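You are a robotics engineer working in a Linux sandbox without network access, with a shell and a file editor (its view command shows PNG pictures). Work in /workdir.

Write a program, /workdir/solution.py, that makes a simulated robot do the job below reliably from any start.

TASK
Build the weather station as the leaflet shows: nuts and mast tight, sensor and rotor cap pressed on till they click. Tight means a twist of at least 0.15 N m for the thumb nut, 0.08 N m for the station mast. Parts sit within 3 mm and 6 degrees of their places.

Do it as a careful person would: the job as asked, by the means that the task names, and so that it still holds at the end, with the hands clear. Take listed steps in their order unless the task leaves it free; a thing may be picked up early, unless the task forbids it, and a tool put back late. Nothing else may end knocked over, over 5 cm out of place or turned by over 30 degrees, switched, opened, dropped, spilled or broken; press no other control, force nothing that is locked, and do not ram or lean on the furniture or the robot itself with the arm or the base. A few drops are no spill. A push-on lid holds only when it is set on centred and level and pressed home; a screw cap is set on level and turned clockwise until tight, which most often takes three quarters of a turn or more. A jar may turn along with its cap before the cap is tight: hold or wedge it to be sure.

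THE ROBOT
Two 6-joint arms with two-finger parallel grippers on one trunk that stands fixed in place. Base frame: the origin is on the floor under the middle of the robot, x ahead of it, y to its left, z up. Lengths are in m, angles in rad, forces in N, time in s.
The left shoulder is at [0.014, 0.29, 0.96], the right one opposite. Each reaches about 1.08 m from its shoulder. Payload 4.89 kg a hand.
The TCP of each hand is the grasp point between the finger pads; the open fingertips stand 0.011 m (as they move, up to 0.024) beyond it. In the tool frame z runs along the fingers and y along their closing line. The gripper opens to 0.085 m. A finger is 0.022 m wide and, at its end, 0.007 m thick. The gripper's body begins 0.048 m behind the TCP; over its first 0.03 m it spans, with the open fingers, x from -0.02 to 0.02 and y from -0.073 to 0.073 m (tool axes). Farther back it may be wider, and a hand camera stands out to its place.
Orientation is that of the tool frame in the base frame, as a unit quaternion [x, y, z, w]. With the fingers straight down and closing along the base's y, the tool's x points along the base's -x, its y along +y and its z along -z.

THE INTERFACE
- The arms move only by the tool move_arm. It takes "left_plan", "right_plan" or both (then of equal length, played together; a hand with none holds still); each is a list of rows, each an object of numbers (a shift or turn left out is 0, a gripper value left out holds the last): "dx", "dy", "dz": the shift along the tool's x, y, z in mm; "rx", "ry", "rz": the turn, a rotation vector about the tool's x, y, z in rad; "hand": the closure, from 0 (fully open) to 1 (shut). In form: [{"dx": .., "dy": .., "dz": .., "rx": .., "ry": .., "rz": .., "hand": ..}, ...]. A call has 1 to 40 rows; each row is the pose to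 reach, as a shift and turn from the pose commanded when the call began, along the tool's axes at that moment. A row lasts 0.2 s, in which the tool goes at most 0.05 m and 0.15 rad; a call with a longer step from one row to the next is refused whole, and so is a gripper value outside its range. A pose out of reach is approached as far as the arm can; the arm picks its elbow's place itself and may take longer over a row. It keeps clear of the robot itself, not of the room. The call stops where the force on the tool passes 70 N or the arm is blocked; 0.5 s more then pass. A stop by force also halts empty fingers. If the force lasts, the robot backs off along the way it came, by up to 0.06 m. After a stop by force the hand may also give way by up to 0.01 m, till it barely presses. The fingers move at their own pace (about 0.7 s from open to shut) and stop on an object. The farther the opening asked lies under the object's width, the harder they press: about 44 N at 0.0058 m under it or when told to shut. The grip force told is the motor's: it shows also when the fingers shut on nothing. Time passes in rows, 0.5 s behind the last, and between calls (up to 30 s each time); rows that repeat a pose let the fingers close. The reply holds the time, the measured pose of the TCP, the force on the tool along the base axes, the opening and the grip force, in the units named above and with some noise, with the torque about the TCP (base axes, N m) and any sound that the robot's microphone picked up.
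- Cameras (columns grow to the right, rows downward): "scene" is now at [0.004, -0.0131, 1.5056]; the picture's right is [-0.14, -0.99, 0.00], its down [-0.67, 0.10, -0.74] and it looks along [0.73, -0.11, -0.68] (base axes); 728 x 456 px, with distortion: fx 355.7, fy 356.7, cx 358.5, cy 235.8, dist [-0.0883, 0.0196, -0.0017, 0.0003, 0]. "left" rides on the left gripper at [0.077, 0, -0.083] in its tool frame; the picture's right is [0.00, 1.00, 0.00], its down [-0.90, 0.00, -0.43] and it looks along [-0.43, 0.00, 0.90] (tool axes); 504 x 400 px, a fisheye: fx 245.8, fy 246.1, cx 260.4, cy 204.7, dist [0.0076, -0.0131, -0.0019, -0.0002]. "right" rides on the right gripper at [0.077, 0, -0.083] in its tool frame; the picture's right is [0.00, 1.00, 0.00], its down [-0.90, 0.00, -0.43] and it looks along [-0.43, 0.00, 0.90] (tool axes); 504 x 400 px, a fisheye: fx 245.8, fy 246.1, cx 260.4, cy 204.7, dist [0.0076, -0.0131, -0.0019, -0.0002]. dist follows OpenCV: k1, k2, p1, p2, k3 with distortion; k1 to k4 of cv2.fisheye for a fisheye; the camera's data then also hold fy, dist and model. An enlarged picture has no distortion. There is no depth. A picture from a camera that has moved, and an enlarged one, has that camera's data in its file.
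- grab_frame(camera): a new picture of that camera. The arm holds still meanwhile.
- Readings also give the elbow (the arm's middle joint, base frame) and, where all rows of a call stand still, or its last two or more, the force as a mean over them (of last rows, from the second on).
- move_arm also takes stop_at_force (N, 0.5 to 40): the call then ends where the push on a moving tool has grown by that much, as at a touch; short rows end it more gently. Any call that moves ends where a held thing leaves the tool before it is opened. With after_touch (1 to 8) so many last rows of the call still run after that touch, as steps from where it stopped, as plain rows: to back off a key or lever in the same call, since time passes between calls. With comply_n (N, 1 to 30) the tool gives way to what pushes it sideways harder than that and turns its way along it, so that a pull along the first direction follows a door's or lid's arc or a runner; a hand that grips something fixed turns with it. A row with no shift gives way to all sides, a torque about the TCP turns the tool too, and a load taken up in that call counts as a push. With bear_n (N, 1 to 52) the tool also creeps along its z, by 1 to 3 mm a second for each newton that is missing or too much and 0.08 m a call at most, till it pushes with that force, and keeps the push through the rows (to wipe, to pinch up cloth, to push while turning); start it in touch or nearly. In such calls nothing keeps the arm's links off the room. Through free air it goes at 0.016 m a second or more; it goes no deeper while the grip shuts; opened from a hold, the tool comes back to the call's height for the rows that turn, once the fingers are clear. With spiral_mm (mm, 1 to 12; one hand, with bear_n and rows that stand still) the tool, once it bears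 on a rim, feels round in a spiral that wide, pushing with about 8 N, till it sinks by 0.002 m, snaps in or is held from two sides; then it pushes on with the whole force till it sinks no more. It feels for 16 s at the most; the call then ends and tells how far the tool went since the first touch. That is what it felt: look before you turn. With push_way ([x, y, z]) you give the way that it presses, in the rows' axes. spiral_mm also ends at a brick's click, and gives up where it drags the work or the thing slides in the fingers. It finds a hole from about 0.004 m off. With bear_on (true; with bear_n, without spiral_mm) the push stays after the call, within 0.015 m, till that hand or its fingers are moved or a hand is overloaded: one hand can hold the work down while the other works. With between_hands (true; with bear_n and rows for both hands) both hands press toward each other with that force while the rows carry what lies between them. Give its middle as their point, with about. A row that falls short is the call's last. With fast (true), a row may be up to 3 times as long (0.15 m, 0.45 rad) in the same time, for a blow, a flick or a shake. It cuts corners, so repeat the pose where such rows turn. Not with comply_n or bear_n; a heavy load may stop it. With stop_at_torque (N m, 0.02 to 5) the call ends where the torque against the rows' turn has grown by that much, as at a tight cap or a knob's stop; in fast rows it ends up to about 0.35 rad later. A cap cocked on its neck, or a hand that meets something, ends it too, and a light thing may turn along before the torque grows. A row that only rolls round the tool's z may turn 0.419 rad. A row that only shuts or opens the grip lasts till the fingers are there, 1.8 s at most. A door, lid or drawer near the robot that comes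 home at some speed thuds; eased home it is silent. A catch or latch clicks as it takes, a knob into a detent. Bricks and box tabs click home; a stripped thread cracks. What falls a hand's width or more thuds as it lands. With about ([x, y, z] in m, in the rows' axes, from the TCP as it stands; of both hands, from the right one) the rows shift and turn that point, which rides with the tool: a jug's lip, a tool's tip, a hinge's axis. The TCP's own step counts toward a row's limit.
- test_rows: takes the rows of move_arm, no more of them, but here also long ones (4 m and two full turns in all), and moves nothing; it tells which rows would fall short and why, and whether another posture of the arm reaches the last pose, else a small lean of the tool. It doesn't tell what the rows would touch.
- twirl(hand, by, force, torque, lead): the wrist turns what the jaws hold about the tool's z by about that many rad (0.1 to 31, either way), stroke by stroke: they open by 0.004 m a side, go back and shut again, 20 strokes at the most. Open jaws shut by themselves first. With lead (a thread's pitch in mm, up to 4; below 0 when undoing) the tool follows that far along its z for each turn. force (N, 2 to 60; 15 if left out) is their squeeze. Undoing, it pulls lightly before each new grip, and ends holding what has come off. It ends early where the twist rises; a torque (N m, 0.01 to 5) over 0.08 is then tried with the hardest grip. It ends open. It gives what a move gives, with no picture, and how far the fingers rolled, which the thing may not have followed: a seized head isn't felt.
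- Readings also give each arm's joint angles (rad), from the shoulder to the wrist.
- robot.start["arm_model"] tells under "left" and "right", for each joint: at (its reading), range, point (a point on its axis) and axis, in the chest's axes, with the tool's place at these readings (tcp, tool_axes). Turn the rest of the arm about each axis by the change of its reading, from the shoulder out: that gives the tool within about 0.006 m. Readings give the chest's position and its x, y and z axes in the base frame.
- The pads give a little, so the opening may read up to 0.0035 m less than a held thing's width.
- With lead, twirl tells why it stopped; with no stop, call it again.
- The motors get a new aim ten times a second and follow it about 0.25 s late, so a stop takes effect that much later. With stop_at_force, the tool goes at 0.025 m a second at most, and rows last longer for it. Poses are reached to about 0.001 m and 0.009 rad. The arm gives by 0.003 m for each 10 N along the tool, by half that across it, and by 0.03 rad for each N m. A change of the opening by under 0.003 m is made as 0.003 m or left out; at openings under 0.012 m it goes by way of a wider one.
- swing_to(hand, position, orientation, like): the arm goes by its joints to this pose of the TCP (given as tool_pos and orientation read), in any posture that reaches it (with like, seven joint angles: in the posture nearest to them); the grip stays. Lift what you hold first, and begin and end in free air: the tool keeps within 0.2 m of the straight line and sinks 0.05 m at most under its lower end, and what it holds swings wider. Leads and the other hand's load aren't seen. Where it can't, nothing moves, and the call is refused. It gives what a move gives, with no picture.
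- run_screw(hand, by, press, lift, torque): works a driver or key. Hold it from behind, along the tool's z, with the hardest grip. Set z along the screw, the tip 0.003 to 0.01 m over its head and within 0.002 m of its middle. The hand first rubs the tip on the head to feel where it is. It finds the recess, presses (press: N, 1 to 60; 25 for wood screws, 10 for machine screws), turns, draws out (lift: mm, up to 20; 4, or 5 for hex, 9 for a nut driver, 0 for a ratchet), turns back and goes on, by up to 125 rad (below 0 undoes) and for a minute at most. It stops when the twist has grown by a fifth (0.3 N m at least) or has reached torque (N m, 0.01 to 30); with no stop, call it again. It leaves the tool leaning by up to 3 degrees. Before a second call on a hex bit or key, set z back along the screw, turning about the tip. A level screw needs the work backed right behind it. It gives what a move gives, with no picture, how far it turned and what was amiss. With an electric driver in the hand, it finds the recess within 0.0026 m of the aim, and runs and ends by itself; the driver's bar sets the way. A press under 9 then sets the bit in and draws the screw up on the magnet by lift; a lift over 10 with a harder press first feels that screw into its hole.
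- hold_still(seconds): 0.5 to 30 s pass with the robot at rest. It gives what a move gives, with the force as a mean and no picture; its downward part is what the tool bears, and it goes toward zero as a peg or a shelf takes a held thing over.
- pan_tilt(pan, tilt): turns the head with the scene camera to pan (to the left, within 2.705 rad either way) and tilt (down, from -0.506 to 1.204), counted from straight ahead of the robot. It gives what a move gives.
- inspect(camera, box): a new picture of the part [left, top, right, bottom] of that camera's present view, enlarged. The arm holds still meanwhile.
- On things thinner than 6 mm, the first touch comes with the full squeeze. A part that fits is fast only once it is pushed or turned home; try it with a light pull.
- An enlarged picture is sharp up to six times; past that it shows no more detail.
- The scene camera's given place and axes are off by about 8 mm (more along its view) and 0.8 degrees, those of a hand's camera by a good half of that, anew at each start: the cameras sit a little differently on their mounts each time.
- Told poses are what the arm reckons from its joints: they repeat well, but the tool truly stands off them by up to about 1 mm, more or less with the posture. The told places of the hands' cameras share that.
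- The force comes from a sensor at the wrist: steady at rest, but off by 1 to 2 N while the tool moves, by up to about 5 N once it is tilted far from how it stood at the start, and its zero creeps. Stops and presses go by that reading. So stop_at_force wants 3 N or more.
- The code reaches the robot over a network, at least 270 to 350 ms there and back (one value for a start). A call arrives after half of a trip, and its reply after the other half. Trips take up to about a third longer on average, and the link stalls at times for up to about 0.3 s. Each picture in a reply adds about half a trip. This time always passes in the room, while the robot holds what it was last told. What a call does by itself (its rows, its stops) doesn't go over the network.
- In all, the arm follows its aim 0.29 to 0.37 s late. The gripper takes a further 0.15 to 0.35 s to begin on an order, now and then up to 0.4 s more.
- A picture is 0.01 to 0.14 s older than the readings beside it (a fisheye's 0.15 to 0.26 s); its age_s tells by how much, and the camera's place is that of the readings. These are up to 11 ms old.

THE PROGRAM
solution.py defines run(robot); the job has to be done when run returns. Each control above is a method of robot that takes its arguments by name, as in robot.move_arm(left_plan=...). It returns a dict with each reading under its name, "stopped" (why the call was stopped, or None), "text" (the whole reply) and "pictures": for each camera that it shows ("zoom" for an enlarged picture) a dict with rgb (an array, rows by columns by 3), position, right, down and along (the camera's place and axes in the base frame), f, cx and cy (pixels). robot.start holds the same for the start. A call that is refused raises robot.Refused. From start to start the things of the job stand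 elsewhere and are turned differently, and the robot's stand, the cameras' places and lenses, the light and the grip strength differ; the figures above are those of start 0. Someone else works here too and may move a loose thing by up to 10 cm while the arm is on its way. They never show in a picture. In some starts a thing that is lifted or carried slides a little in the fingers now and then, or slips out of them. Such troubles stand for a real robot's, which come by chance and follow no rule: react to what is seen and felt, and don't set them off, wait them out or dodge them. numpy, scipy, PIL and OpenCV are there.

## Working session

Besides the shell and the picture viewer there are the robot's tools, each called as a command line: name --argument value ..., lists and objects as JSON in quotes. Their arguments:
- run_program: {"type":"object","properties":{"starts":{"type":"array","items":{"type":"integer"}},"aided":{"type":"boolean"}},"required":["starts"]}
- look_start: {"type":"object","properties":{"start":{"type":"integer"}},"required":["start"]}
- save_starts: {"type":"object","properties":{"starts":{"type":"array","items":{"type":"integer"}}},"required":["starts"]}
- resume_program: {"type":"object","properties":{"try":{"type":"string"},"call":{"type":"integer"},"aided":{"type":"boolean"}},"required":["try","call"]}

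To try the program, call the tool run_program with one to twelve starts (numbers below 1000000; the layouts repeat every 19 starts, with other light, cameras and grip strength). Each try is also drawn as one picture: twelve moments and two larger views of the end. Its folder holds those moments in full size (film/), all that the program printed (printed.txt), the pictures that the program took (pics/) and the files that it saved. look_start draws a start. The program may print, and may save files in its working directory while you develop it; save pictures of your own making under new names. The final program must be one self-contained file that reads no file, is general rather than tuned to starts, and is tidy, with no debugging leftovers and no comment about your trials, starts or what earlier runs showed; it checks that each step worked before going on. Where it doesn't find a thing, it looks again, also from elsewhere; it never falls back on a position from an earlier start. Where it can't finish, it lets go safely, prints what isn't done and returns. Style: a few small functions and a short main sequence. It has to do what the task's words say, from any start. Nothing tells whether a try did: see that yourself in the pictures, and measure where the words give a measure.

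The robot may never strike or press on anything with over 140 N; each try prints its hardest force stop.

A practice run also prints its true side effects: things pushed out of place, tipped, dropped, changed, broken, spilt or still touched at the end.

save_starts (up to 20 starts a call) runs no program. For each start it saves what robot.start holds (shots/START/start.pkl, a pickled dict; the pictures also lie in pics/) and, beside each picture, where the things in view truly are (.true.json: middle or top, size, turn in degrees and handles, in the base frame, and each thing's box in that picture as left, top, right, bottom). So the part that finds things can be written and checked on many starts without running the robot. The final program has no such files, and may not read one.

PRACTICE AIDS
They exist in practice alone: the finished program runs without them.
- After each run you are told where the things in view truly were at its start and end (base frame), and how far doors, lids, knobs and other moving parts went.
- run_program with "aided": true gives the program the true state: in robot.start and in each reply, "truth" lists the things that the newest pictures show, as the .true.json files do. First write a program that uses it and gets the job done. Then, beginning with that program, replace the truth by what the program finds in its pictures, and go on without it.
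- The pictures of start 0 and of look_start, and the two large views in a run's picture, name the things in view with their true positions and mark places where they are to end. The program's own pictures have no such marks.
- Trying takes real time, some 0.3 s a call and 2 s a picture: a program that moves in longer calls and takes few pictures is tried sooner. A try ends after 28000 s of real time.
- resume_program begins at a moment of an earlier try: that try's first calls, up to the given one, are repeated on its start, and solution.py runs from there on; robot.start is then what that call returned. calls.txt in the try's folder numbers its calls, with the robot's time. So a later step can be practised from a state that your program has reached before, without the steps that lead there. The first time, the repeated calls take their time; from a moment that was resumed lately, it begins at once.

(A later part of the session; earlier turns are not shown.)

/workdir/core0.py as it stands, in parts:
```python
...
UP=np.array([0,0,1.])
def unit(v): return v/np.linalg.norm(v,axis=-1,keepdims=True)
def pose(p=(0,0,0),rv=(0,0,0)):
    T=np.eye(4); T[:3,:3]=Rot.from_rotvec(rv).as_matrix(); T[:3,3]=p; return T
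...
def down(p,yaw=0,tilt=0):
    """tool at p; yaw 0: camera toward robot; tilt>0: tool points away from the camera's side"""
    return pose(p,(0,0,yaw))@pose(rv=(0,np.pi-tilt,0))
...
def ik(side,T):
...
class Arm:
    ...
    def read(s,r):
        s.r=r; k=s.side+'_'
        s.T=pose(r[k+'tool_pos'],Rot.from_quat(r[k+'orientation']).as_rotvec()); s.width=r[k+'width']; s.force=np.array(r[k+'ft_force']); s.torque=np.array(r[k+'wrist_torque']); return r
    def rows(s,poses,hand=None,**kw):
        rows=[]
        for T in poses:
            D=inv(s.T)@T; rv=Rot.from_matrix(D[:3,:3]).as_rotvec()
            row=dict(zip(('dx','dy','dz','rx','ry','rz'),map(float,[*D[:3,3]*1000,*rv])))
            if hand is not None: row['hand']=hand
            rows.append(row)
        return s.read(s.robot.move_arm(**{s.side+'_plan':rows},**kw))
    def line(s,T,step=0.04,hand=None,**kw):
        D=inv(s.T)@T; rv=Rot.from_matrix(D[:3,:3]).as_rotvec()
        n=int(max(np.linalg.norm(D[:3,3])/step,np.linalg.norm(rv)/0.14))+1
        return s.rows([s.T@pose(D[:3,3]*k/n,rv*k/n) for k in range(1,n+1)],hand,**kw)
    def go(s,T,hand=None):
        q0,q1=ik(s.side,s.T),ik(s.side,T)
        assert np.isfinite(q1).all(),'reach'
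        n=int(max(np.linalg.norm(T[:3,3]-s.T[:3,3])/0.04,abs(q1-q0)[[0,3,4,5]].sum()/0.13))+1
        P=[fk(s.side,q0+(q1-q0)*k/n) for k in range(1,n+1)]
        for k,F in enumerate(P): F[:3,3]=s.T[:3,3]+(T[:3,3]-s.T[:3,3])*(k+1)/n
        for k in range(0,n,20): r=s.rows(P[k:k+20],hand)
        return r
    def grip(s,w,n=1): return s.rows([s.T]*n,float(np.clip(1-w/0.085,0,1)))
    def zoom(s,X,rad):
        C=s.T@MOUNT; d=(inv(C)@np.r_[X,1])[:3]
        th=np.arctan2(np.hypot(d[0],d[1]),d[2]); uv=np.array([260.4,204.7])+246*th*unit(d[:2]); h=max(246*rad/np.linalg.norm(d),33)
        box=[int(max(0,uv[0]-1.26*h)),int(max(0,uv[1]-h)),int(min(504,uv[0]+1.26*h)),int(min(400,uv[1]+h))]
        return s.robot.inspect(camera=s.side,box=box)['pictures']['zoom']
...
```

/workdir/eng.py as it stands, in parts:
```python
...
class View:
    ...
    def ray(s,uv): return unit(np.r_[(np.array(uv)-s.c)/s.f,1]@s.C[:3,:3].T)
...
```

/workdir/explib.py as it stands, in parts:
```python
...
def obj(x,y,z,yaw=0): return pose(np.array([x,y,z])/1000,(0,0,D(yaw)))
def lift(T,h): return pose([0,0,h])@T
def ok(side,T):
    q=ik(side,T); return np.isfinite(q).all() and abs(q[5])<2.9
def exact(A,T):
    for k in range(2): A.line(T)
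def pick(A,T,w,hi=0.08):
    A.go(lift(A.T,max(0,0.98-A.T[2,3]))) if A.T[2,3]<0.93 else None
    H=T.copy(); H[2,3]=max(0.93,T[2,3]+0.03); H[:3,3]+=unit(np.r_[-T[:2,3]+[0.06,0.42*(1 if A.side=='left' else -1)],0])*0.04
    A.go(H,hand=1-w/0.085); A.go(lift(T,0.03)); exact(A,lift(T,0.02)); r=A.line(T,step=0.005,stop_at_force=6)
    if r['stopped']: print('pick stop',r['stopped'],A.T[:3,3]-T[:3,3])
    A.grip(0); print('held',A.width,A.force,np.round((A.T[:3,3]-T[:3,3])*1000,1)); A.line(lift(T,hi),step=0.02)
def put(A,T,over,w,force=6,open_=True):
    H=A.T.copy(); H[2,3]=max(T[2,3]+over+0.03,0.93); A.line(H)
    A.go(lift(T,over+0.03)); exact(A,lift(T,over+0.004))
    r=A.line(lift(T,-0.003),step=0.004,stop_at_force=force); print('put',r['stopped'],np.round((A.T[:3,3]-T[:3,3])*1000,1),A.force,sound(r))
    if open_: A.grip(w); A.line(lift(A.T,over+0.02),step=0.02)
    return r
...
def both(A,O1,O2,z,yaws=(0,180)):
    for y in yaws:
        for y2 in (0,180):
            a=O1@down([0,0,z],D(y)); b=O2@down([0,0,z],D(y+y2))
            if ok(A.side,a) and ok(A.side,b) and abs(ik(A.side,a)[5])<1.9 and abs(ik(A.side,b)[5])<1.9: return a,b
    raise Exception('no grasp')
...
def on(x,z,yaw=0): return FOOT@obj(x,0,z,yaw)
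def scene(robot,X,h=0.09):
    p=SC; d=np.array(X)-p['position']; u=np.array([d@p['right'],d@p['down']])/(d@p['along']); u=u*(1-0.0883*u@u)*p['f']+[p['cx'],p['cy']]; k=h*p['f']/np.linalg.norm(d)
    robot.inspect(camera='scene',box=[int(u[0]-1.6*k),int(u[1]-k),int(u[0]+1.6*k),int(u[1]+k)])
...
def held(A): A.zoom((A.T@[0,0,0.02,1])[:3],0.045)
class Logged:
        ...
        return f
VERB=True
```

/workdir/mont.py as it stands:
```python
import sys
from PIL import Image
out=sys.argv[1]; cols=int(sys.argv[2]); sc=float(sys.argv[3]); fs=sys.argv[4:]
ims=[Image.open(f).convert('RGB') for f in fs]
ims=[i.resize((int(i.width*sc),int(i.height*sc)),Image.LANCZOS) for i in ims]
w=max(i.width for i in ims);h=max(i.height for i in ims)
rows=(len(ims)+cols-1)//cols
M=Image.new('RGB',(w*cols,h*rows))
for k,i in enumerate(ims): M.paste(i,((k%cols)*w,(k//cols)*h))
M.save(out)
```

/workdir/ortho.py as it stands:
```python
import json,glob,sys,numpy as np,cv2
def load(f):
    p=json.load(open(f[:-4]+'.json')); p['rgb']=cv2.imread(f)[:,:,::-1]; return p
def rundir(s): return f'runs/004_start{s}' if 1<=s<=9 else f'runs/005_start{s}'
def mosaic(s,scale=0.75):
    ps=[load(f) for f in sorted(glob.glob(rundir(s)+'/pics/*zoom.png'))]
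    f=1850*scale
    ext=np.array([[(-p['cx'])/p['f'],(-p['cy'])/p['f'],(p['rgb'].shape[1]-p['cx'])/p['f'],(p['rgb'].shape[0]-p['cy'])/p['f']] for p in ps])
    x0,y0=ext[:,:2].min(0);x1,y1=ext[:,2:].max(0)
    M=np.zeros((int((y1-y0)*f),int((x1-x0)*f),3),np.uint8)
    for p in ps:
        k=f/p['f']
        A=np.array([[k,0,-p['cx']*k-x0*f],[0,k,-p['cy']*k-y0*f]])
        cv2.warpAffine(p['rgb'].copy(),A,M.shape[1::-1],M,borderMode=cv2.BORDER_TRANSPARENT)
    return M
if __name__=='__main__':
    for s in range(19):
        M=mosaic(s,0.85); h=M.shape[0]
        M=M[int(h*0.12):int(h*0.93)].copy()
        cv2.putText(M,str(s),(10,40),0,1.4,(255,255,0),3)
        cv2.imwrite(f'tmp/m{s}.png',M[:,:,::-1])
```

resume_program --try "008_start0" --call 61

```text
start 0: the program ran to its end; ended at 138 s after 9 calls; force stops 0; side effects: wx foot is still touched; picture: runs/009_start0/film.png
truly, at the start (base frame, m): station foot middle [0.877, -0.193, 0.802], turned 4.0 degrees; shield louvre middle [0.716, -0.094, 0.747], turned -63.0 degrees; shield louvre middle [0.786, 0.075, 0.747], turned -165.0 degrees; shield roof middle [0.906, -0.068, 0.753], turned 163.0 degrees; shield spacer middle [0.654, 0.22, 0.748], turned -5.0 degrees; shield spacer middle [0.674, 0.137, 0.748], turned -108.0 degrees; shield spacer middle [0.695, 0.072, 0.748], turned 75.0 degrees; shield spacer middle [0.96, 0.329, 0.748], turned -37.0 degrees; shield spacer middle [0.801, -0.103, 0.748], turned 88.0 degrees; shield spacer middle [0.913, 0.021, 0.748], turned -134.0 degrees; wind vane middle [0.988, -0.43, 0.754], turned 120.0 degrees; spindle collar middle [0.638, -0.512, 0.749], turned 122.0 degrees; rotor hub middle [0.785, -0.629, 0.748], turned 140.0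 degrees; wind cup middle [0.657, -0.436, 0.748], turned 53.0 degrees; wind cup middle [0.757, -0.432, 0.756], turned 144.0 degrees; wind cup middle [0.651, -0.268, 0.747], turned 112.0 degrees
truly, at the end (base frame, m): station foot middle [0.877, -0.193, 0.802], turned 4.0 degrees; shield louvre middle [0.716, -0.094, 0.747], turned -63.0 degrees; shield louvre middle [0.786, 0.076, 0.747], turned -165.0 degrees; shield roof middle [0.906, -0.068, 0.753], turned 163.0 degrees; shield spacer middle [0.654, 0.22, 0.748], turned -5.0 degrees; shield spacer middle [0.674, 0.137, 0.748], turned -108.0 degrees; shield spacer middle [0.695, 0.072, 0.748], turned 75.0 degrees; shield spacer middle [0.64, 0.0, 0.748], turned -60.0 degrees; shield spacer middle [0.801, -0.103, 0.748], turned 88.0 degrees; shield spacer middle [0.823, 0.007, 0.747], turned -119.0 degrees; wind vane middle [0.988, -0.43, 0.754], turned 120.0 degrees; spindle collar middle [0.638, -0.512, 0.749], turned 122.0 degrees; rotor hub middle [0.785, -0.629, 0.748], turned 140.0 degrees; wind cup middle [0.657, -0.436, 0.748], turned 53.0 degrees; wind cup middle [0.757, -0.432, 0.756], turned 144.0 degrees; wind cup middle [0.651, -0.268, 0.747], turned 112.0 degrees
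[1 move_arm t=109.5] w=0.03,0.016 g=0.0,43.6  
[2 move_arm t=110.8] w=0.03,0.016 g=0.1,44.1  
[3 move_arm t=112.6] w=0.03,0.0 g=0.1,35.1 heard: thud | stopped in row 5 (right hand): the held thing left the tool; the commanded pose is now the measured one ['heard', 'stopped in row 5 (right hand)']
[4 move_arm t=113.9] w=0.03,0.0 g=0.1,35.7  
[5 move_arm t=115.1] w=0.03,0.0 g=0.0,35.8  
[6 move_arm t=119.4] w=0.03,0.0 g=0.1,33.8  
put None [-0.5  0.4 -0.8] [-2.  -0.5  3.8] []
[8 move_arm t=137.4] w=0.03,0.0 g=0.1,35.9 the right tool went since the first touch: [-0.0009, 0.0033, 0.0001] ['the right tool went since the first touch']
t: 137.4
left_tool_pos: [0.5519, 0.449, 1.0513]
left_orientation: [0.004, 1.0, 0.0, -0.001]
left_ft_force: [-0.3, 0.0, -0.3]
left_mean force: [-0.26, -0.02, -0.09]
left_wrist_torque: [-0.03, -0.06, -0.01]
left_width: 0.03
left_finger_force: 0.1
left_joint angles: [-0.333, -0.016, 0.0, 1.822, 1.805, 1.571, -0.34]
left_elbow: [0.056, 0.411, 1.3851]
right_tool_pos: [0.875, -0.1892, 0.823]
right_orientation: [-0.039, 0.999, -0.001, -0.003]
right_ft_force: [-3.9, -3.5, 7.8]
right_mean force: [-3.57, -2.86, 7.78]
right_wrist_torque: [-0.01, -0.07, -0.01]
right_width: 0.0
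right_finger_force: 35.9
right_joint angles: [0.117, 1.026, 0.0, 0.841, 1.862, 1.573, 0.038]
right_elbow: [0.4201, -0.37, 1.1799]
right joints allow a turn about the tool's z of: [2.967, -2.967]
the right tool went since the first touch: [-0.0009, 0.0033, 0.0001]
chest position: [-0.0004, -0.0, 0.9601]
chest axes: [[1.0, 0.0, 0.0003], [0.0, 1.0, 0.0], [-0.0003, 0.0, 1.0]]
head pan, tilt: [-0.143, 0.742]
[-1.6  3.8 -1. ]
```

```bash
cd /workdir && sed -i 's/^VERB=True/VERB=False/' explib.py && cat > exp.py <<'EOF'
def run(robot):
    robot=Logged(robot)
    L,R=Arm(robot,'left'),Arm(robot,'right')
    a=unit(np.array([936-945.1,231.9-200.7,0])); S=np.eye(4); S[:3,:3]=np.array([np.cross(np.cross(a,UP),a),np.cross(a,UP),a]).T; S[:3,3]=[.9445,.2015,.748]
    S[:3,0]=UP; S[:3,1]=np.cross(S[:3,2],S[:3,0])
    zt=np.array([-1,0,-1])/2**.5
    G=np.eye(4); G[:3,3]=[0.0175,0,0.022]
    y=np.array([0,-1,0]); G[:3,:3]=np.array([np.cross(y,zt),y,zt]).T
    pick(L,S@G,0.03)
    best=[(abs(ik('left',obj(760,0,740,y)@G)[[4,5]]).sum(),y) for y in range(0,360,15) if ok('left',obj(760,0,740,y)@G) and (obj(760,0,740,y)@G)[0,2]>0.3]
    put(L,obj(760,0,746,min(best)[1])@G,0.02,0.03)
    for (x,y,z),(x2,y2) in (((960,329,0.027),(640,0)),((913,21,0.027),(630,70))):
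        yaw=np.arctan2(y-420,x-60); G=down([0,0,0.0125],0,0.35)@pose([0,0,-0.016])
        pick(L,obj(x,y,740,np.degrees(yaw))@G,0.03); put(L,obj(x2,y2,740,-30)@G,0.01,0.03)
    L.go(down([0.88,0.1,0.93],0,0.3)); L.zoom([.99,.13,.745],0.06)
    L.go(down([0.55,0.45,1.05]))
    a,b=both(R,obj(760,0,740,20),on(0,50),0.034,(0,))
    R.go(down([0.7,-0.1,1.0]))
    R.go(lift(a,0.06),hand=0.5); R.zoom([.76,0,.76],0.04)
    pick(R,a,0.045); held(R)
    r=put(R,b,0.06,0.03,force=6,open_=False); held(R)
    r=R.rows([R.T]*5,bear_n=30,spiral_mm=3); print(R.force); held(R)
    print(np.round((R.T[:3,3]-b[:3,3])*1000,1))
EOF
cat core0.py explib.py exp.py > solution.py
```

```text
(no output)
```

run_program --starts '[19,38]'

```text
start 19: the program ran to its end; ended at 131 s after 69 calls; force stops 0; side effects: wx sensor is still touched; picture: runs/010_start19/film.png
truly, at the start (base frame, m): station foot middle [0.877, -0.193, 0.802], turned 4.0 degrees; shield louvre middle [0.716, -0.094, 0.747], turned -63.0 degrees; shield louvre middle [0.786, 0.075, 0.747], turned -165.0 degrees; shield roof middle [0.906, -0.068, 0.753], turned 163.0 degrees; shield spacer middle [0.654, 0.22, 0.748], turned -5.0 degrees; shield spacer middle [0.674, 0.137, 0.748], turned -108.0 degrees; shield spacer middle [0.695, 0.072, 0.748], turned 75.0 degrees; shield spacer middle [0.96, 0.329, 0.748], turned -37.0 degrees; shield spacer middle [0.801, -0.103, 0.748], turned 88.0 degrees; shield spacer middle [0.913, 0.021, 0.748], turned -134.0 degrees; wind vane middle [0.988, -0.43, 0.754], turned 120.0 degrees; spindle collar middle [0.638, -0.512, 0.749], turned 122.0 degrees; rotor hub middle [0.785, -0.629, 0.748], turned 140.0 degrees; wind cup middle [0.657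, -0.436, 0.748], turned 53.0 degrees; wind cup middle [0.757, -0.432, 0.756], turned 144.0 degrees; wind cup middle [0.651, -0.268, 0.747], turned 112.0 degrees
truly, at the end (base frame, m): station foot middle [0.877, -0.193, 0.802], turned 4.0 degrees; shield louvre middle [0.716, -0.094, 0.747], turned -63.0 degrees; shield louvre middle [0.786, 0.075, 0.747], turned -165.0 degrees; shield roof middle [0.906, -0.068, 0.753], turned 163.0 degrees; shield spacer middle [0.654, 0.22, 0.748], turned -5.0 degrees; shield spacer middle [0.674, 0.137, 0.748], turned -108.0 degrees; shield spacer middle [0.695, 0.072, 0.748], turned 75.0 degrees; shield spacer middle [0.64, 0.0, 0.748], turned -62.0 degrees; shield spacer middle [0.801, -0.103, 0.748], turned 88.0 degrees; shield spacer middle [0.63, 0.07, 0.748], turned -140.0 degrees; wind vane middle [0.988, -0.43, 0.754], turned 120.0 degrees; spindle collar middle [0.638, -0.512, 0.749], turned 122.0 degrees; rotor hub middle [0.785, -0.629, 0.748], turned 140.0 degrees; wind cup middle [0.657, -0.436, 0.748], turned 53.0 degrees; wind cup middle [0.757, -0.432, 0.756], turned 144.0 degrees; wind cup middle [0.651, -0.268, 0.747], turned 112.0 degrees
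held 0.016 [ 1.4 -0.3  1. ] [-0.  -0.6  0.1]
put None [ 0.6 -0.2 -1.3] [ 0.5 -0.6  4.1] []
held 0.0144 [-0.3  0.  -0.1] [ 0.3 -0.3 -0.3]
put None [ 0.3  0.5 -0.3] [-0.1  0.2  5.2] []
held 0.0141 [ 0.4 -0.1  0.6] [ 0.4 -0.  -0. ]
[44 move_arm t=85.2] w=0.0141,0.0851 g=37.8,0.0 stopped in row 5 (left hand): the force on the tool changed by as much as was asked; the commanded pose now lies on the row's line, as far along as the tool got ['stopped in row 5 (left hand)']
put stopped in row 5 (left hand): the force on the tool changed by as much as was asked; the commanded pose now lies on the row's line, as far along as the tool got [ 0.2 -0.4  0.1] [ 0.6 -0.1  1. ] []
held 0.016 [0.4 0.  0.2] [ 0.   0.5 -0.2]
[66 move_arm t=125.9] w=0.03,0.016 g=0.0,37.9 stopped in row 17 (right hand): the force on the tool changed by as much as was asked; the commanded pose now lies on the row's line, as far along as the tool got ['stopped in row 17 (right hand)']
put stopped in row 17 (right hand): the force on the tool changed by as much as was asked; the commanded pose now lies on the row's line, as far along as the tool got [0.3 0.2 7.3] [-0.1  0.2  0.4] []
[68 move_arm t=130.0] w=0.03,0.016 g=0.0,37.5 the right tool went since the first touch: [0.0, -0.0003, -0.0063] | stopped in row 5 (right hand): it sank and bears again, or is held from two sides; the commanded pose is now the measured one ['the right tool went since the first touch', 'stopped in row 5 (right hand)']
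[-3.8 -0.4  4.2]
[ 0.1 -0.2  1.2]

start 38: the program ran to its end; ended at 134 s after 69 calls; force stops 0; side effects: wx sensor is still touched; picture: runs/010_start38/film.png
truly, at the start (base frame, m): station foot middle [0.877, -0.193, 0.802], turned 4.0 degrees; shield louvre middle [0.716, -0.094, 0.747], turned -63.0 degrees; shield louvre middle [0.786, 0.075, 0.747], turned -165.0 degrees; shield roof middle [0.906, -0.068, 0.753], turned 163.0 degrees; shield spacer middle [0.654, 0.22, 0.748], turned -5.0 degrees; shield spacer middle [0.674, 0.137, 0.748], turned -108.0 degrees; shield spacer middle [0.695, 0.072, 0.748], turned 75.0 degrees; shield spacer middle [0.96, 0.329, 0.748], turned -37.0 degrees; shield spacer middle [0.801, -0.103, 0.748], turned 88.0 degrees; shield spacer middle [0.913, 0.021, 0.748], turned -134.0 degrees; wind vane middle [0.988, -0.43, 0.754], turned 120.0 degrees; spindle collar middle [0.638, -0.512, 0.749], turned 122.0 degrees; rotor hub middle [0.785, -0.629, 0.748], turned 140.0 degrees; wind cup middle [0.657, -0.436, 0.748], turned 53.0 degrees; wind cup middle [0.757, -0.432, 0.756], turned 144.0 degrees; wind cup middle [0.651, -0.268, 0.747], turned 112.0 degrees
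truly, at the end (base frame, m): station foot middle [0.877, -0.193, 0.802], turned 4.0 degrees; shield louvre middle [0.716, -0.094, 0.747], turned -63.0 degrees; shield louvre middle [0.786, 0.075, 0.747], turned -165.0 degrees; shield roof middle [0.906, -0.068, 0.753], turned 163.0 degrees; shield spacer middle [0.654, 0.22, 0.748], turned -5.0 degrees; shield spacer middle [0.674, 0.137, 0.748], turned -108.0 degrees; shield spacer middle [0.695, 0.072, 0.748], turned 75.0 degrees; shield spacer middle [0.64, 0.0, 0.748], turned -61.0 degrees; shield spacer middle [0.801, -0.103, 0.748], turned 88.0 degrees; shield spacer middle [0.63, 0.07, 0.748], turned -141.0 degrees; wind vane middle [0.988, -0.43, 0.754], turned 120.0 degrees; spindle collar middle [0.638, -0.512, 0.749], turned 122.0 degrees; rotor hub middle [0.785, -0.629, 0.748], turned 140.0 degrees; wind cup middle [0.657, -0.436, 0.748], turned 53.0 degrees; wind cup middle [0.757, -0.432, 0.756], turned 144.0 degrees; wind cup middle [0.651, -0.268, 0.747], turned 112.0 degrees
held 0.016 [ 0.6 -1.9 -0.8] [-0.3  0.3 -0.4]
put None [ 0.1  0.1 -0.2] [ 0.4 -1.4  4.6] []
held 0.0144 [ 0.3 -0.7  0.5] [-0.1 -0.1  0.4]
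[29 move_arm t=58.3] w=0.0144,0.0851 g=29.7,0.0 stopped in row 5 (left hand): the force on the tool changed by as much as was asked; the commanded pose now lies on the row's line, as far along as the tool got ['stopped in row 5 (left hand)']
put stopped in row 5 (left hand): the force on the tool changed by as much as was asked; the commanded pose now lies on the row's line, as far along as the tool got [-0.  -0.4  0.4] [ 0.3 -1.3  0.6] []
held 0.0141 [ 0.7 -0.3  0.5] [0.4 0.8 1. ]
[44 move_arm t=83.9] w=0.0141,0.0851 g=30.1,0.1 stopped in row 5 (left hand): the force on the tool changed by as much as was asked; the commanded pose now lies on the row's line, as far along as the tool got ['stopped in row 5 (left hand)']
put stopped in row 5 (left hand): the force on the tool changed by as much as was asked; the commanded pose now lies on the row's line, as far along as the tool got [-0.1  0.4  1.2] [ 0.7 -0.5  0.7] []
held 0.016 [0.5 0.2 0.1] [0.  0.4 0. ]
[66 move_arm t=126.2] w=0.03,0.016 g=0.1,29.9 stopped in row 17 (right hand): the force on the tool changed by as much as was asked; the commanded pose now lies on the row's line, as far along as the tool got ['stopped in row 17 (right hand)']
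put stopped in row 17 (right hand): the force on the tool changed by as much as was asked; the commanded pose now lies on the row's line, as far along as the tool got [ 0.4 -0.3  0.9] [0.2 0.2 1.3] []
[68 move_arm t=133.4] w=0.03,0.016 g=0.1,29.6 the right tool went since the first touch: [-0.0006, 0.0001, 0.0001] | stopped in row 5 (right hand): it sank and bears again, or is held from two sides; the commanded pose is now the measured one ['the right tool went since the first touch', 'stopped in row 5 (right hand)']
[0.2 0.1 4. ]
[-0.1 -0.2  0.9]
```

```bash
cd /workdir && ls -la --time-style=full-iso runs/010_start19 runs/010_start38 runs/010_start19/pics | cut -c30- && python3 mont.py tmp/a.png 5 0.8 runs/010_start19/pics/*zoom.png runs/010_start38/pics/*zoom.png
cat > exp.py <<'EOF'
def run(robot):
    robot=Logged(robot)
    L,R=Arm(robot,'left'),Arm(robot,'right')
    z0=R.T[2,3]
    for f in(10,20,30):
        r=R.line(lift(R.T,-0.012),step=0.001,stop_at_force=f); print(f,R.force,R.T[2,3]-z0,r.get('heard'))
    scene(robot,[.877,-.193,.81],0.06)
    R.grip(0.035); R.line(lift(R.T,0.04)); scene(robot,[.877,-.193,.81],0.06); R.zoom([.877,-.193,.80],0.04)
    R.grip(0); 
    for f in(20,40):
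        r=R.line(lift(R.T,-0.03),step=0.003,stop_at_force=f); print(f,R.force,R.T[2,3],r.get('heard'))
    r=R.rows([R.T]*8,bear_n=50); print(R.force,R.T[2,3],r.get('heard'))
    R.line(lift(R.T,0.04));R.grip(0.035); scene(robot,[.877,-.193,.81],0.06); R.zoom([.877,-.193,.80],0.04)
EOF
cat core0.py explib.py exp.py > solution.py
```

```text
4096 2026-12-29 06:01:43.827903002 +0000 .
4096 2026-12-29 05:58:45.759910999 +0000 ..
1312 1970-01-01 00:00:00.000000000 +0000 calls.txt
4096 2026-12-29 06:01:43.819903003 +0000 film
2856 1970-01-01 00:00:00.000000000 +0000 film.png
4096 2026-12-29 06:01:16.589268536 +0000 pics
1514 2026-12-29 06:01:16.595904225 +0000 printed.txt
7675 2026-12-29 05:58:45.766887324 +0000 solution.py



96 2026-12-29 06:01:16.589268536 +0000 .
96 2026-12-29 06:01:43.827903002 +0000 ..
72 1970-01-01 00:00:00.000000000 +0000 000_left.json
90 1970-01-01 00:00:00.000000000 +0000 000_left.png
73 1970-01-01 00:00:00.000000000 +0000 000_right.json
72 1970-01-01 00:00:00.000000000 +0000 000_right.png
77 1970-01-01 00:00:00.000000000 +0000 000_scene.json
83 1970-01-01 00:00:00.000000000 +0000 000_scene.png
95 1970-01-01 00:00:00.000000000 +0000 063_zoom.json
51 1970-01-01 00:00:00.000000000 +0000 063_zoom.png
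96 1970-01-01 00:00:00.000000000 +0000 069_zoom.json
66 1970-01-01 00:00:00.000000000 +0000 069_zoom.png
98 1970-01-01 00:00:00.000000000 +0000 080_zoom.json
02 1970-01-01 00:00:00.000000000 +0000 080_zoom.png
95 1970-01-01 00:00:00.000000000 +0000 088_zoom.json
92 1970-01-01 00:00:00.000000000 +0000 088_zoom.png
98 1970-01-01 00:00:00.000000000 +0000 090_zoom.json
70 1970-01-01 00:00:00.000000000 +0000 090_zoom.png



4096 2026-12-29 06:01:47.623902832 +0000 .
4096 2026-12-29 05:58:45.759910999 +0000 ..
1310 1970-01-01 00:00:00.000000000 +0000 calls.txt
4096 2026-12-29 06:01:47.615902832 +0000 film
9642 1970-01-01 00:00:00.000000000 +0000 film.png
4096 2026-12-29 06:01:21.761412722 +0000 pics
1905 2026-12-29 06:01:21.767903993 +0000 printed.txt
7675 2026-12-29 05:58:45.743503670 +0000 solution.py
```

View /workdir/tmp/a.png

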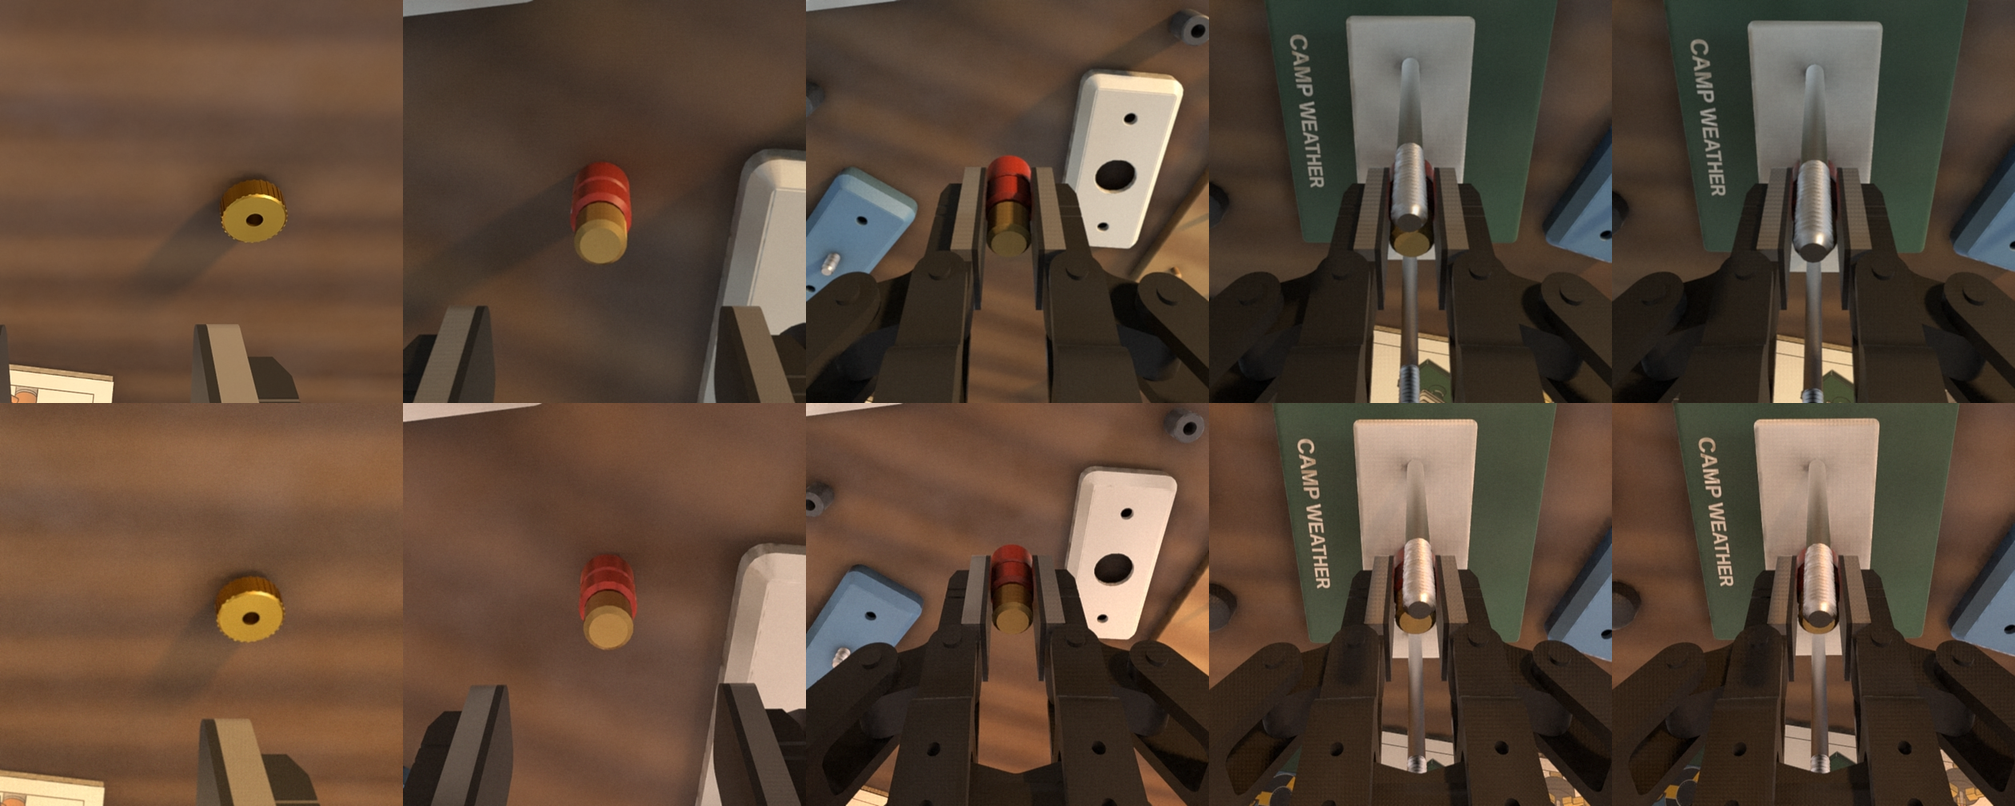

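resume_program --try "010_start19" --call 68

```text
start 19: the program ran to its end; ended at 158 s after 16 calls; force stops 0; side effects: none; picture: runs/011_start19/film.png
truly, at the start (base frame, m): station foot middle [0.877, -0.193, 0.802], turned 4.0 degrees; shield louvre middle [0.716, -0.094, 0.747], turned -63.0 degrees; shield louvre middle [0.786, 0.075, 0.747], turned -165.0 degrees; shield roof middle [0.906, -0.068, 0.753], turned 163.0 degrees; shield spacer middle [0.654, 0.22, 0.748], turned -5.0 degrees; shield spacer middle [0.674, 0.137, 0.748], turned -108.0 degrees; shield spacer middle [0.695, 0.072, 0.748], turned 75.0 degrees; shield spacer middle [0.96, 0.329, 0.748], turned -37.0 degrees; shield spacer middle [0.801, -0.103, 0.748], turned 88.0 degrees; shield spacer middle [0.913, 0.021, 0.748], turned -134.0 degrees; wind vane middle [0.988, -0.43, 0.754], turned 120.0 degrees; spindle collar middle [0.638, -0.512, 0.749], turned 122.0 degrees; rotor hub middle [0.785, -0.629, 0.748], turned 140.0 degrees; wind cup middle [0.657, -0.436, 0.748], turned 53.0 degrees; wind cup middle [0.757, -0.432, 0.756], turned 144.0 degrees; wind cup middle [0.651, -0.268, 0.747], turned 112.0 degrees
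truly, at the end (base frame, m): station foot middle [0.877, -0.193, 0.802], turned 4.0 degrees; shield louvre middle [0.716, -0.094, 0.747], turned -63.0 degrees; shield louvre middle [0.786, 0.075, 0.747], turned -165.0 degrees; shield roof middle [0.906, -0.068, 0.753], turned 163.0 degrees; shield spacer middle [0.654, 0.22, 0.748], turned -5.0 degrees; shield spacer middle [0.674, 0.137, 0.748], turned -108.0 degrees; shield spacer middle [0.695, 0.072, 0.748], turned 75.0 degrees; shield spacer middle [0.64, 0.0, 0.748], turned -62.0 degrees; shield spacer middle [0.801, -0.103, 0.748], turned 88.0 degrees; shield spacer middle [0.63, 0.07, 0.748], turned -140.0 degrees; wind vane middle [0.988, -0.43, 0.754], turned 120.0 degrees; spindle collar middle [0.638, -0.512, 0.749], turned 122.0 degrees; rotor hub middle [0.785, -0.629, 0.748], turned 140.0 degrees; wind cup middle [0.657, -0.436, 0.748], turned 53.0 degrees; wind cup middle [0.757, -0.432, 0.756], turned 144.0 degrees; wind cup middle [0.651, -0.268, 0.747], turned 112.0 degrees
[1 move_arm t=132.5] w=0.03,0.016 g=0.1,37.4 stopped in row 8 (right hand): the force on the tool changed by as much as was asked; the commanded pose now lies on the row's line, as far along as the tool got ['stopped in row 8 (right hand)']
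10 [ 0.1 -0.2  1.1] 0.0 None
[2 move_arm t=135.9] w=0.03,0.016 g=0.1,37.6 stopped in row 13 (right hand): the force on the tool changed by as much as was asked; the commanded pose now lies on the row's line, as far along as the tool got ['stopped in row 13 (right hand)']
20 [-3.6 -0.6  3.1] -9.999999999998899e-05 None
30 [-8.8 -1.7 22.1] -0.00029999999999996696 None
[10 move_arm t=148.7] w=0.03,0.0 g=0.0,28.0 stopped in row 7 (right hand): the force on the tool changed by as much as was asked; the commanded pose now lies on the row's line, as far along as the tool got ['stopped in row 7 (right hand)']
20 [0.  1.1 3.6] 0.8488 None
[11 move_arm t=151.7] w=0.03,0.0 g=0.1,30.4 heard: snap | stopped in row 11 (right hand): the force on the tool changed by as much as was asked; the commanded pose now lies on the row's line, as far along as the tool got ['heard', 'stopped in row 11 (right hand)']
40 [-0.3  0.5  4.1] 0.8475 snap
[-11.2  -1.9  50.2] 0.8472 None
```

```bash
cd /workdir && tail -1 runs/011_start19/calls.txt; sed -i "s/if k!='inspect' and (extra or VERB): print.*/if k!='inspect' and (extra or VERB): print(f\"[{s.n} {k}] w={r.get('left_width')},{r.get('right_width')}\",' | '.join(extra).replace('the force on the tool changed by as much as was asked; the commanded pose now lies on the row\\\\'s line, as far along as the tool got','force')[:500])/; s/print('put',r\['stopped'\],/print('put',/" explib.py
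cat > exp.py <<'EOF'
def put2(A,O,G,top,w,off=(0,0)):
    # G: tool in the part's frame; top: height of the rod tips; descend until a touch
    T=pose([off[0]/1000,off[1]/1000,0])@O@G; over=top-O[2,3]
    H=A.T.copy(); H[2,3]=T[2,3]+over+0.02; A.line(H)
    A.go(lift(T,over+0.02)); exact(A,lift(T,over+0.004))
    r=A.line(lift(T,-0.008),step=0.004,stop_at_force=6); print('put',np.round((A.T[:3,3]-T[:3,3])*1000,1),A.force,A.width)
    if A.T[2,3]-T[2,3]>0.008:
        held(A)
        r=A.rows([A.T]*3,bear_n=8,spiral_mm=4); print(np.round((A.T[:3,3]-T[:3,3])*1000,1),A.force)
        U=A.T.copy(); U[2,3]=T[2,3]-0.008; r=A.line(U,step=0.004,stop_at_force=8); print('put',np.round((A.T[:3,3]-T[:3,3])*1000,1),A.force,A.width)
    A.grip(w); A.line(lift(A.T,over+0.02),step=0.02)
    return A.T[2,3]-over-0.02-T[2,3]
def run(robot):
    robot=Logged(robot)
    L,R=Arm(robot,'left'),Arm(robot,'right')
    sp=[(801.6,-102.3),(695,72),(674,137),(654,220),(640,0),(630,70)]; offs=[(0,0),(0,1.0),(0,2),(1.5,0),(0,0),(0,0)]
    plates=[obj(715.8,-93.8,740,-63.3),obj(786,75,740,-165),obj(905.8,-67.6,740,163.7)]
    z=50
    for k in range(3):
        for j in range(2):
            G=down([0,0,0.028]); O=obj(*sp[2*k+j],740,[0,0,0,0,0,90][2*k+j]*0+[90,90,0,0,0,0][2*k+j])
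            pick(R,O@G,0.03); put2(R,on([-37.6,37.6][j],z),G,0.865,0.03,offs[2*k+j])
        z+=16
        G=down([0,0,0.0225]); P=plates[k]
        if abs(ik('right',P@G)[5])>1.6: P=P@pose(rv=(0,0,np.pi))
        pick(R,P@G,0.07); held(R); d=put2(R,on(0,z-12),G,0.865,0.07); z+=2
        scene(robot,[.877,-.193,.82],0.06)
EOF
cat core0.py explib.py exp.py > solution.py
```

```text
84 158.1 s inspect
```

resume_program --try "011_start19" --call 82

```text
start 19: the program crashed; ended at 428 s after 132 calls; force stops 0; side effects: none; picture: runs/012_start19/film.png
truly, at the start (base frame, m): station foot middle [0.877, -0.193, 0.802], turned 4.0 degrees; shield louvre middle [0.716, -0.094, 0.747], turned -63.0 degrees; shield louvre middle [0.786, 0.075, 0.747], turned -165.0 degrees; shield roof middle [0.906, -0.068, 0.753], turned 163.0 degrees; shield spacer middle [0.654, 0.22, 0.748], turned -5.0 degrees; shield spacer middle [0.674, 0.137, 0.748], turned -108.0 degrees; shield spacer middle [0.695, 0.072, 0.748], turned 75.0 degrees; shield spacer middle [0.96, 0.329, 0.748], turned -37.0 degrees; shield spacer middle [0.801, -0.103, 0.748], turned 88.0 degrees; shield spacer middle [0.913, 0.021, 0.748], turned -134.0 degrees; wind vane middle [0.988, -0.43, 0.754], turned 120.0 degrees; spindle collar middle [0.638, -0.512, 0.749], turned 122.0 degrees; rotor hub middle [0.785, -0.629, 0.748], turned 140.0 degrees; wind cup middle [0.657, -0.436, 0.748], turned 53.0 degrees; wind cup middle [0.757, -0.432, 0.756], turned 144.0 degrees; wind cup middle [0.651, -0.268, 0.747], turned 112.0 degrees
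truly, at the end (base frame, m): station foot middle [0.877, -0.193, 0.802], turned 4.0 degrees; shield louvre middle [0.876, -0.192, 0.802], turned 4.0 degrees; shield louvre middle [0.877, -0.193, 0.818], turned -175.0 degrees; shield roof middle [0.906, -0.068, 0.753], turned 163.0 degrees; shield spacer middle [0.675, 0.266, 0.748], turned -3.0 degrees; shield spacer middle [0.839, -0.196, 0.817], turned -84.0 degrees; shield spacer middle [0.914, -0.191, 0.798], turned -7.0 degrees; shield spacer middle [0.839, -0.196, 0.836], turned -56.0 degrees; shield spacer middle [0.839, -0.195, 0.798], turned 2.0 degrees; shield spacer middle [0.915, -0.19, 0.829], turned -137.0 degrees; wind vane middle [0.988, -0.43, 0.754], turned 120.0 degrees; rotor hub middle [0.785, -0.629, 0.748], turned 140.0 degrees; wind cup middle [0.657, -0.436, 0.748], turned 53.0 degrees; wind cup middle [0.757, -0.432, 0.756], turned 144.0 degrees; wind cup middle [0.651, -0.268, 0.747], turned 112.0 degrees; air sensor middle [0.877, -0.193, 0.807], turned 156.0 degrees
0144 the right tool went since the first touch: [-0.0005, -0.0013, 0.0] | stopped in row 3 (right hand): it sank and bears again, or is held from two sides; the commanded pose is now the measured one
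[-0.5 -1.9 -0.7] [ 1.7  1.2 -0.4]
[31 move_arm] w=0.03,0.0141 stopped in row 2 (right hand): force
put [-0.5 -1.9 -0.7] [0.4 0.9 0. ] 0.0141
held 0.054 [0.7 1.1 0.2] [-0.1  0.3  0.3]
[47 move_arm] w=0.03,0.054 stopped in row 21 (right hand): force
put [-0.1  0.3  1.2] [0.  0.4 0.8] 0.054
held 0.0141 [-0.2  1.2 -0.1] [ 0.3 -0.2  0.4]
[63 move_arm] w=0.03,0.0141 stopped in row 4 (right hand): force
put [-0.1 -0.9 55.9] [1.  0.  0.5] 0.0141
[65 move_arm] w=0.03,0.0141 the right tool went since the first touch: [-0.0003, -0.0018, -0.0551] | stopped in row 3 (right hand): it sank and bears again, or is held from two sides; the commanded pose is now the measured one
[-0.3 -2.2  1.2] [1.  0.4 0.8]
[66 move_arm] w=0.03,0.0141 stopped in row 3 (right hand): force
put [-0.3 -2.2  1.2] [1.1 1.1 0.6] 0.0141
held 0.0 [ 0.6  0.5 -0.3] [-0.3  0.3  0.1]
[81 move_arm] w=0.03,0.0 stopped in row 5 (right hand): force
put [ 0.4  0.3 52. ] [0.6 0.4 1.4] 0.0
[83 move_arm] w=0.03,0.0 the right tool went since the first touch: [0.002, 0.0014, 0.0]
[ 2.2  1.8 52.2] [-3.9 -0.8  7.5]
[84 move_arm] w=0.03,0.0 stopped in row 3 (right hand): force
put [ 2.9  1.6 52. ] [-0.9  0.5  1.7] 0.0
held 0.054 [0.2 0.4 0.6] [ 0.  -0.2  0.2]
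[99 move_arm] w=0.03,0.054 stopped in row 17 (right hand): force
put [ 0.2 -0.2  0.9] [ 0.2  0.4 -1. ] 0.054
held 0.0144 [ 0.8  1.  -0.4] [ 0.1 -0.1 -0.1]
[115 move_arm] w=0.03,0.0144 stopped in row 13 (right hand): force
put [0.2 0.3 1.5] [0.3 0.5 1.2] 0.0144
held 0.0148 [ 0.3  0.5 -0.6] [-0.2 -0.1 -0.1]
[130 move_arm] w=0.03,0.0148 stopped in row 13 (right hand): force
put [-0.1 -0.3 -4.1] [0.2 0.7 1.6] 0.0148
Traceback (most recent call last):
  File "solution.py", line 127, in run
    pick(R,P@G,0.07); held(R); d=put2(R,on(0,z-12),G,0.865,0.07); z+=2
    ~~~~^^^^^^^^^^^^
  File "solution.py", line 67, in pick
    A.go(lift(A.T,max(0,0.98-A.T[2,3]))) if A.T[2,3]<0.93 else None
    ~~~~^^^^^^^^^^^^^^^^^^^^^^^^^^^^^^^^
  File "solution.py", line 46, in go
    assert np.isfinite(q1).all(),'reach'
           ~~~~~~~~~~~~~~~~~~~^^
AssertionError: reach
```

```bash
cd /workdir && head -30 runs/012_start19/printed.txt; python3 -c "
from eng import *
from ortho import load
for s,uv in((19,(255,220)),(38,(250,215))):
    V=View(load(f'runs/010_start{s}/pics/063_zoom.png')); d=V.ray(np.array(uv)/0.8); print(V.C[:3,3]+d*(0.75-V.C[2,3])/d[2])
"; sed -n 145,152p runs/012_start19/calls.txt
```

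```text
held 0.0148 [0.5 0.3 0.2] [ 0.6 -0.5  0.1]
[13 move_arm] w=0.03,0.0148 stopped in row 22 (right hand): force
put [-0.3  0.3 -0.2] [0.7 0.2 1.2] 0.0148
held 0.0144 [ 0.4  0.5 -0.2] [-0.5 -0.2 -0.4]
[28 move_arm] w=0.03,0.0144 stopped in row 19 (right hand): force
put [-0.1 -0.9 14.8] [ 0.9 -0.9 -1.1] 0.0144
[30 move_arm] w=0.03,0.0144 the right tool went since the first touch: [-0.0005, -0.0013, 0.0] | stopped in row 3 (right hand): it sank and bears again, or is held from two sides; the commanded pose is now the measured one
[-0.5 -1.9 -0.7] [ 1.7  1.2 -0.4]
[31 move_arm] w=0.03,0.0141 stopped in row 2 (right hand): force
put [-0.5 -1.9 -0.7] [0.4 0.9 0. ] 0.0141
held 0.054 [0.7 1.1 0.2] [-0.1  0.3  0.3]
[47 move_arm] w=0.03,0.054 stopped in row 21 (right hand): force
put [-0.1  0.3  1.2] [0.  0.4 0.8] 0.054
held 0.0141 [-0.2  1.2 -0.1] [ 0.3 -0.2  0.4]
[63 move_arm] w=0.03,0.0141 stopped in row 4 (right hand): force
put [-0.1 -0.9 55.9] [1.  0.  0.5] 0.0141
[65 move_arm] w=0.03,0.0141 the right tool went since the first touch: [-0.0003, -0.0018, -0.0551] | stopped in row 3 (right hand): it sank and bears again, or is held from two sides; the commanded pose is now the measured one
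[-0.3 -2.2  1.2] [1.  0.4 0.8]
[66 move_arm] w=0.03,0.0141 stopped in row 3 (right hand): force
put [-0.3 -2.2  1.2] [1.1 1.1 0.6] 0.0141
held 0.0 [ 0.6  0.5 -0.3] [-0.3  0.3  0.1]
[81 move_arm] w=0.03,0.0 stopped in row 5 (right hand): force
put [ 0.4  0.3 52. ] [0.6 0.4 1.4] 0.0
[83 move_arm] w=0.03,0.0 the right tool went since the first touch: [0.002, 0.0014, 0.0]
[ 2.2  1.8 52.2] [-3.9 -0.8  7.5]
[84 move_arm] w=0.03,0.0 stopped in row 3 (right hand): force
put [ 2.9  1.6 52. ] [-0.9  0.5  1.7] 0.0
held 0.054 [0.2 0.4 0.6] [ 0.  -0.2  0.2]
[99 move_arm] w=0.03,0.054 stopped in row 17 (right hand): force
put [ 0.2 -0.2  0.9] [ 0.2  0.4 -1. ] 0.054
[0.99587416 0.15382322 0.75      ]
145 282.9 s move_arm
146 283.2 s inspect
147 291.4 s move_arm
148 293.0 s move_arm
149 294.6 s move_arm
150 296.4 s move_arm
151 297.9 s move_arm
152 301.3 s move_armTraceback (most recent call last):
  File "<string>", line 5, in <module>
    V=View(load(f'runs/010_start{s}/pics/063_zoom.png')); d=V.ray(np.array(uv)/0.8); print(V.C[:3,3]+d*(0.75-V.C[2,3])/d[2])
           ~~~~^^^^^^^^^^^^^^^^^^^^^^^^^^^^^^^^^^^^^^^^
  File "/workdir/ortho.py", line 3, in load
    p=json.load(open(f[:-4]+'.json')); p['rgb']=cv2.imread(f)[:,:,::-1]; return p
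                ~~~~^^^^^^^^^^^^^^^^
FileNotFoundError: [Errno 2] No such file or directory: 'runs/010_start38/pics/063_zoom.json'
```

```bash
cd /workdir && python3 - <<'EOF'
s=open('exp.py').read().split('def run')[0]
open('explib.py','a').write(s)
s=open('explib.py').read().replace("A.go(lift(A.T,max(0,0.98-A.T[2,3]))) if A.T[2,3]<0.93 else None","A.go(lift(A.T,max(0,0.93-A.T[2,3]))) if A.T[2,3]<0.92 else None")
open('explib.py','w').write(s)
EOF
cat > exp.py <<'EOF'
def run(robot):
    robot=Logged(robot)
    L,R=Arm(robot,'left'),Arm(robot,'right')
    R.go(down([0.6,-0.45,1.05]))
    for (x,y,z,t),(x2,y2) in (((675,266,0.0125,0),(715,-90)),((636,282,0.009,0),(690,-30)),((996,154,0.011,0.3),(760,10))):
        yaw=np.arctan2(y-420,x-60); G=down([0,0,z],0,t)@pose([0,0,-0.018])
        pick(L,obj(x,y,740,np.degrees(yaw))@G,0.04); put(L,obj(x2,y2,740,-30)@G,0.01,0.04)
    L.go(down([0.55,0.45,1.05]))
    G=down([0,0,0.028])
    pick(R,obj(715,-90,740,60)@G,0.03); put2(R,on(37.6,69),G,0.865,0.03)
    G2=down([0,0,0.0225]); pick(R,obj(786,75,740,15)@G2,0.07); put2(R,on(0,74),G2,0.865,0.07)
    for x,p in((-37.6,(640,0)),(37.6,(630,70))):
        pick(R,obj(*p,740,60)@G,0.03); put2(R,on(x,88),G,0.865,0.03)
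    pick(R,obj(905.8,-67.6,740,-16.3)@G2,0.07); put2(R,on(0,93),G2,0.865,0.07); scene(robot,[.877,-.193,.82],0.06)
    G=down([0,0,0.0255])
    pick(R,obj(690,-30,740,60)@G,0.04); held(R)
    T=on(-37.6,125)@G
    R.line(lift(R.T,0.08)); R.go(lift(T,0.02)); exact(R,lift(T,0.004))
    r=R.line(lift(T,-0.02),step=0.003,stop_at_force=5); print('put',np.round((R.T[:3,3]-T[:3,3])*1000,1),R.force,R.width); scene(robot,[.877,-.193,.85],0.04)
    for k in range(4):
        r=R.read(robot.twirl(hand='right',by=25,lead=1,torque=0.2)); print(np.round((R.T[:3,3]-T[:3,3])*1000,1),R.force,R.torque,r['t']); scene(robot,[.877,-.193,.85],0.04)
        if k==0: print(r['text'])
        if r['stopped']: break
EOF
cat core0.py explib.py exp.py > solution.py
```

```text
(no output)
```

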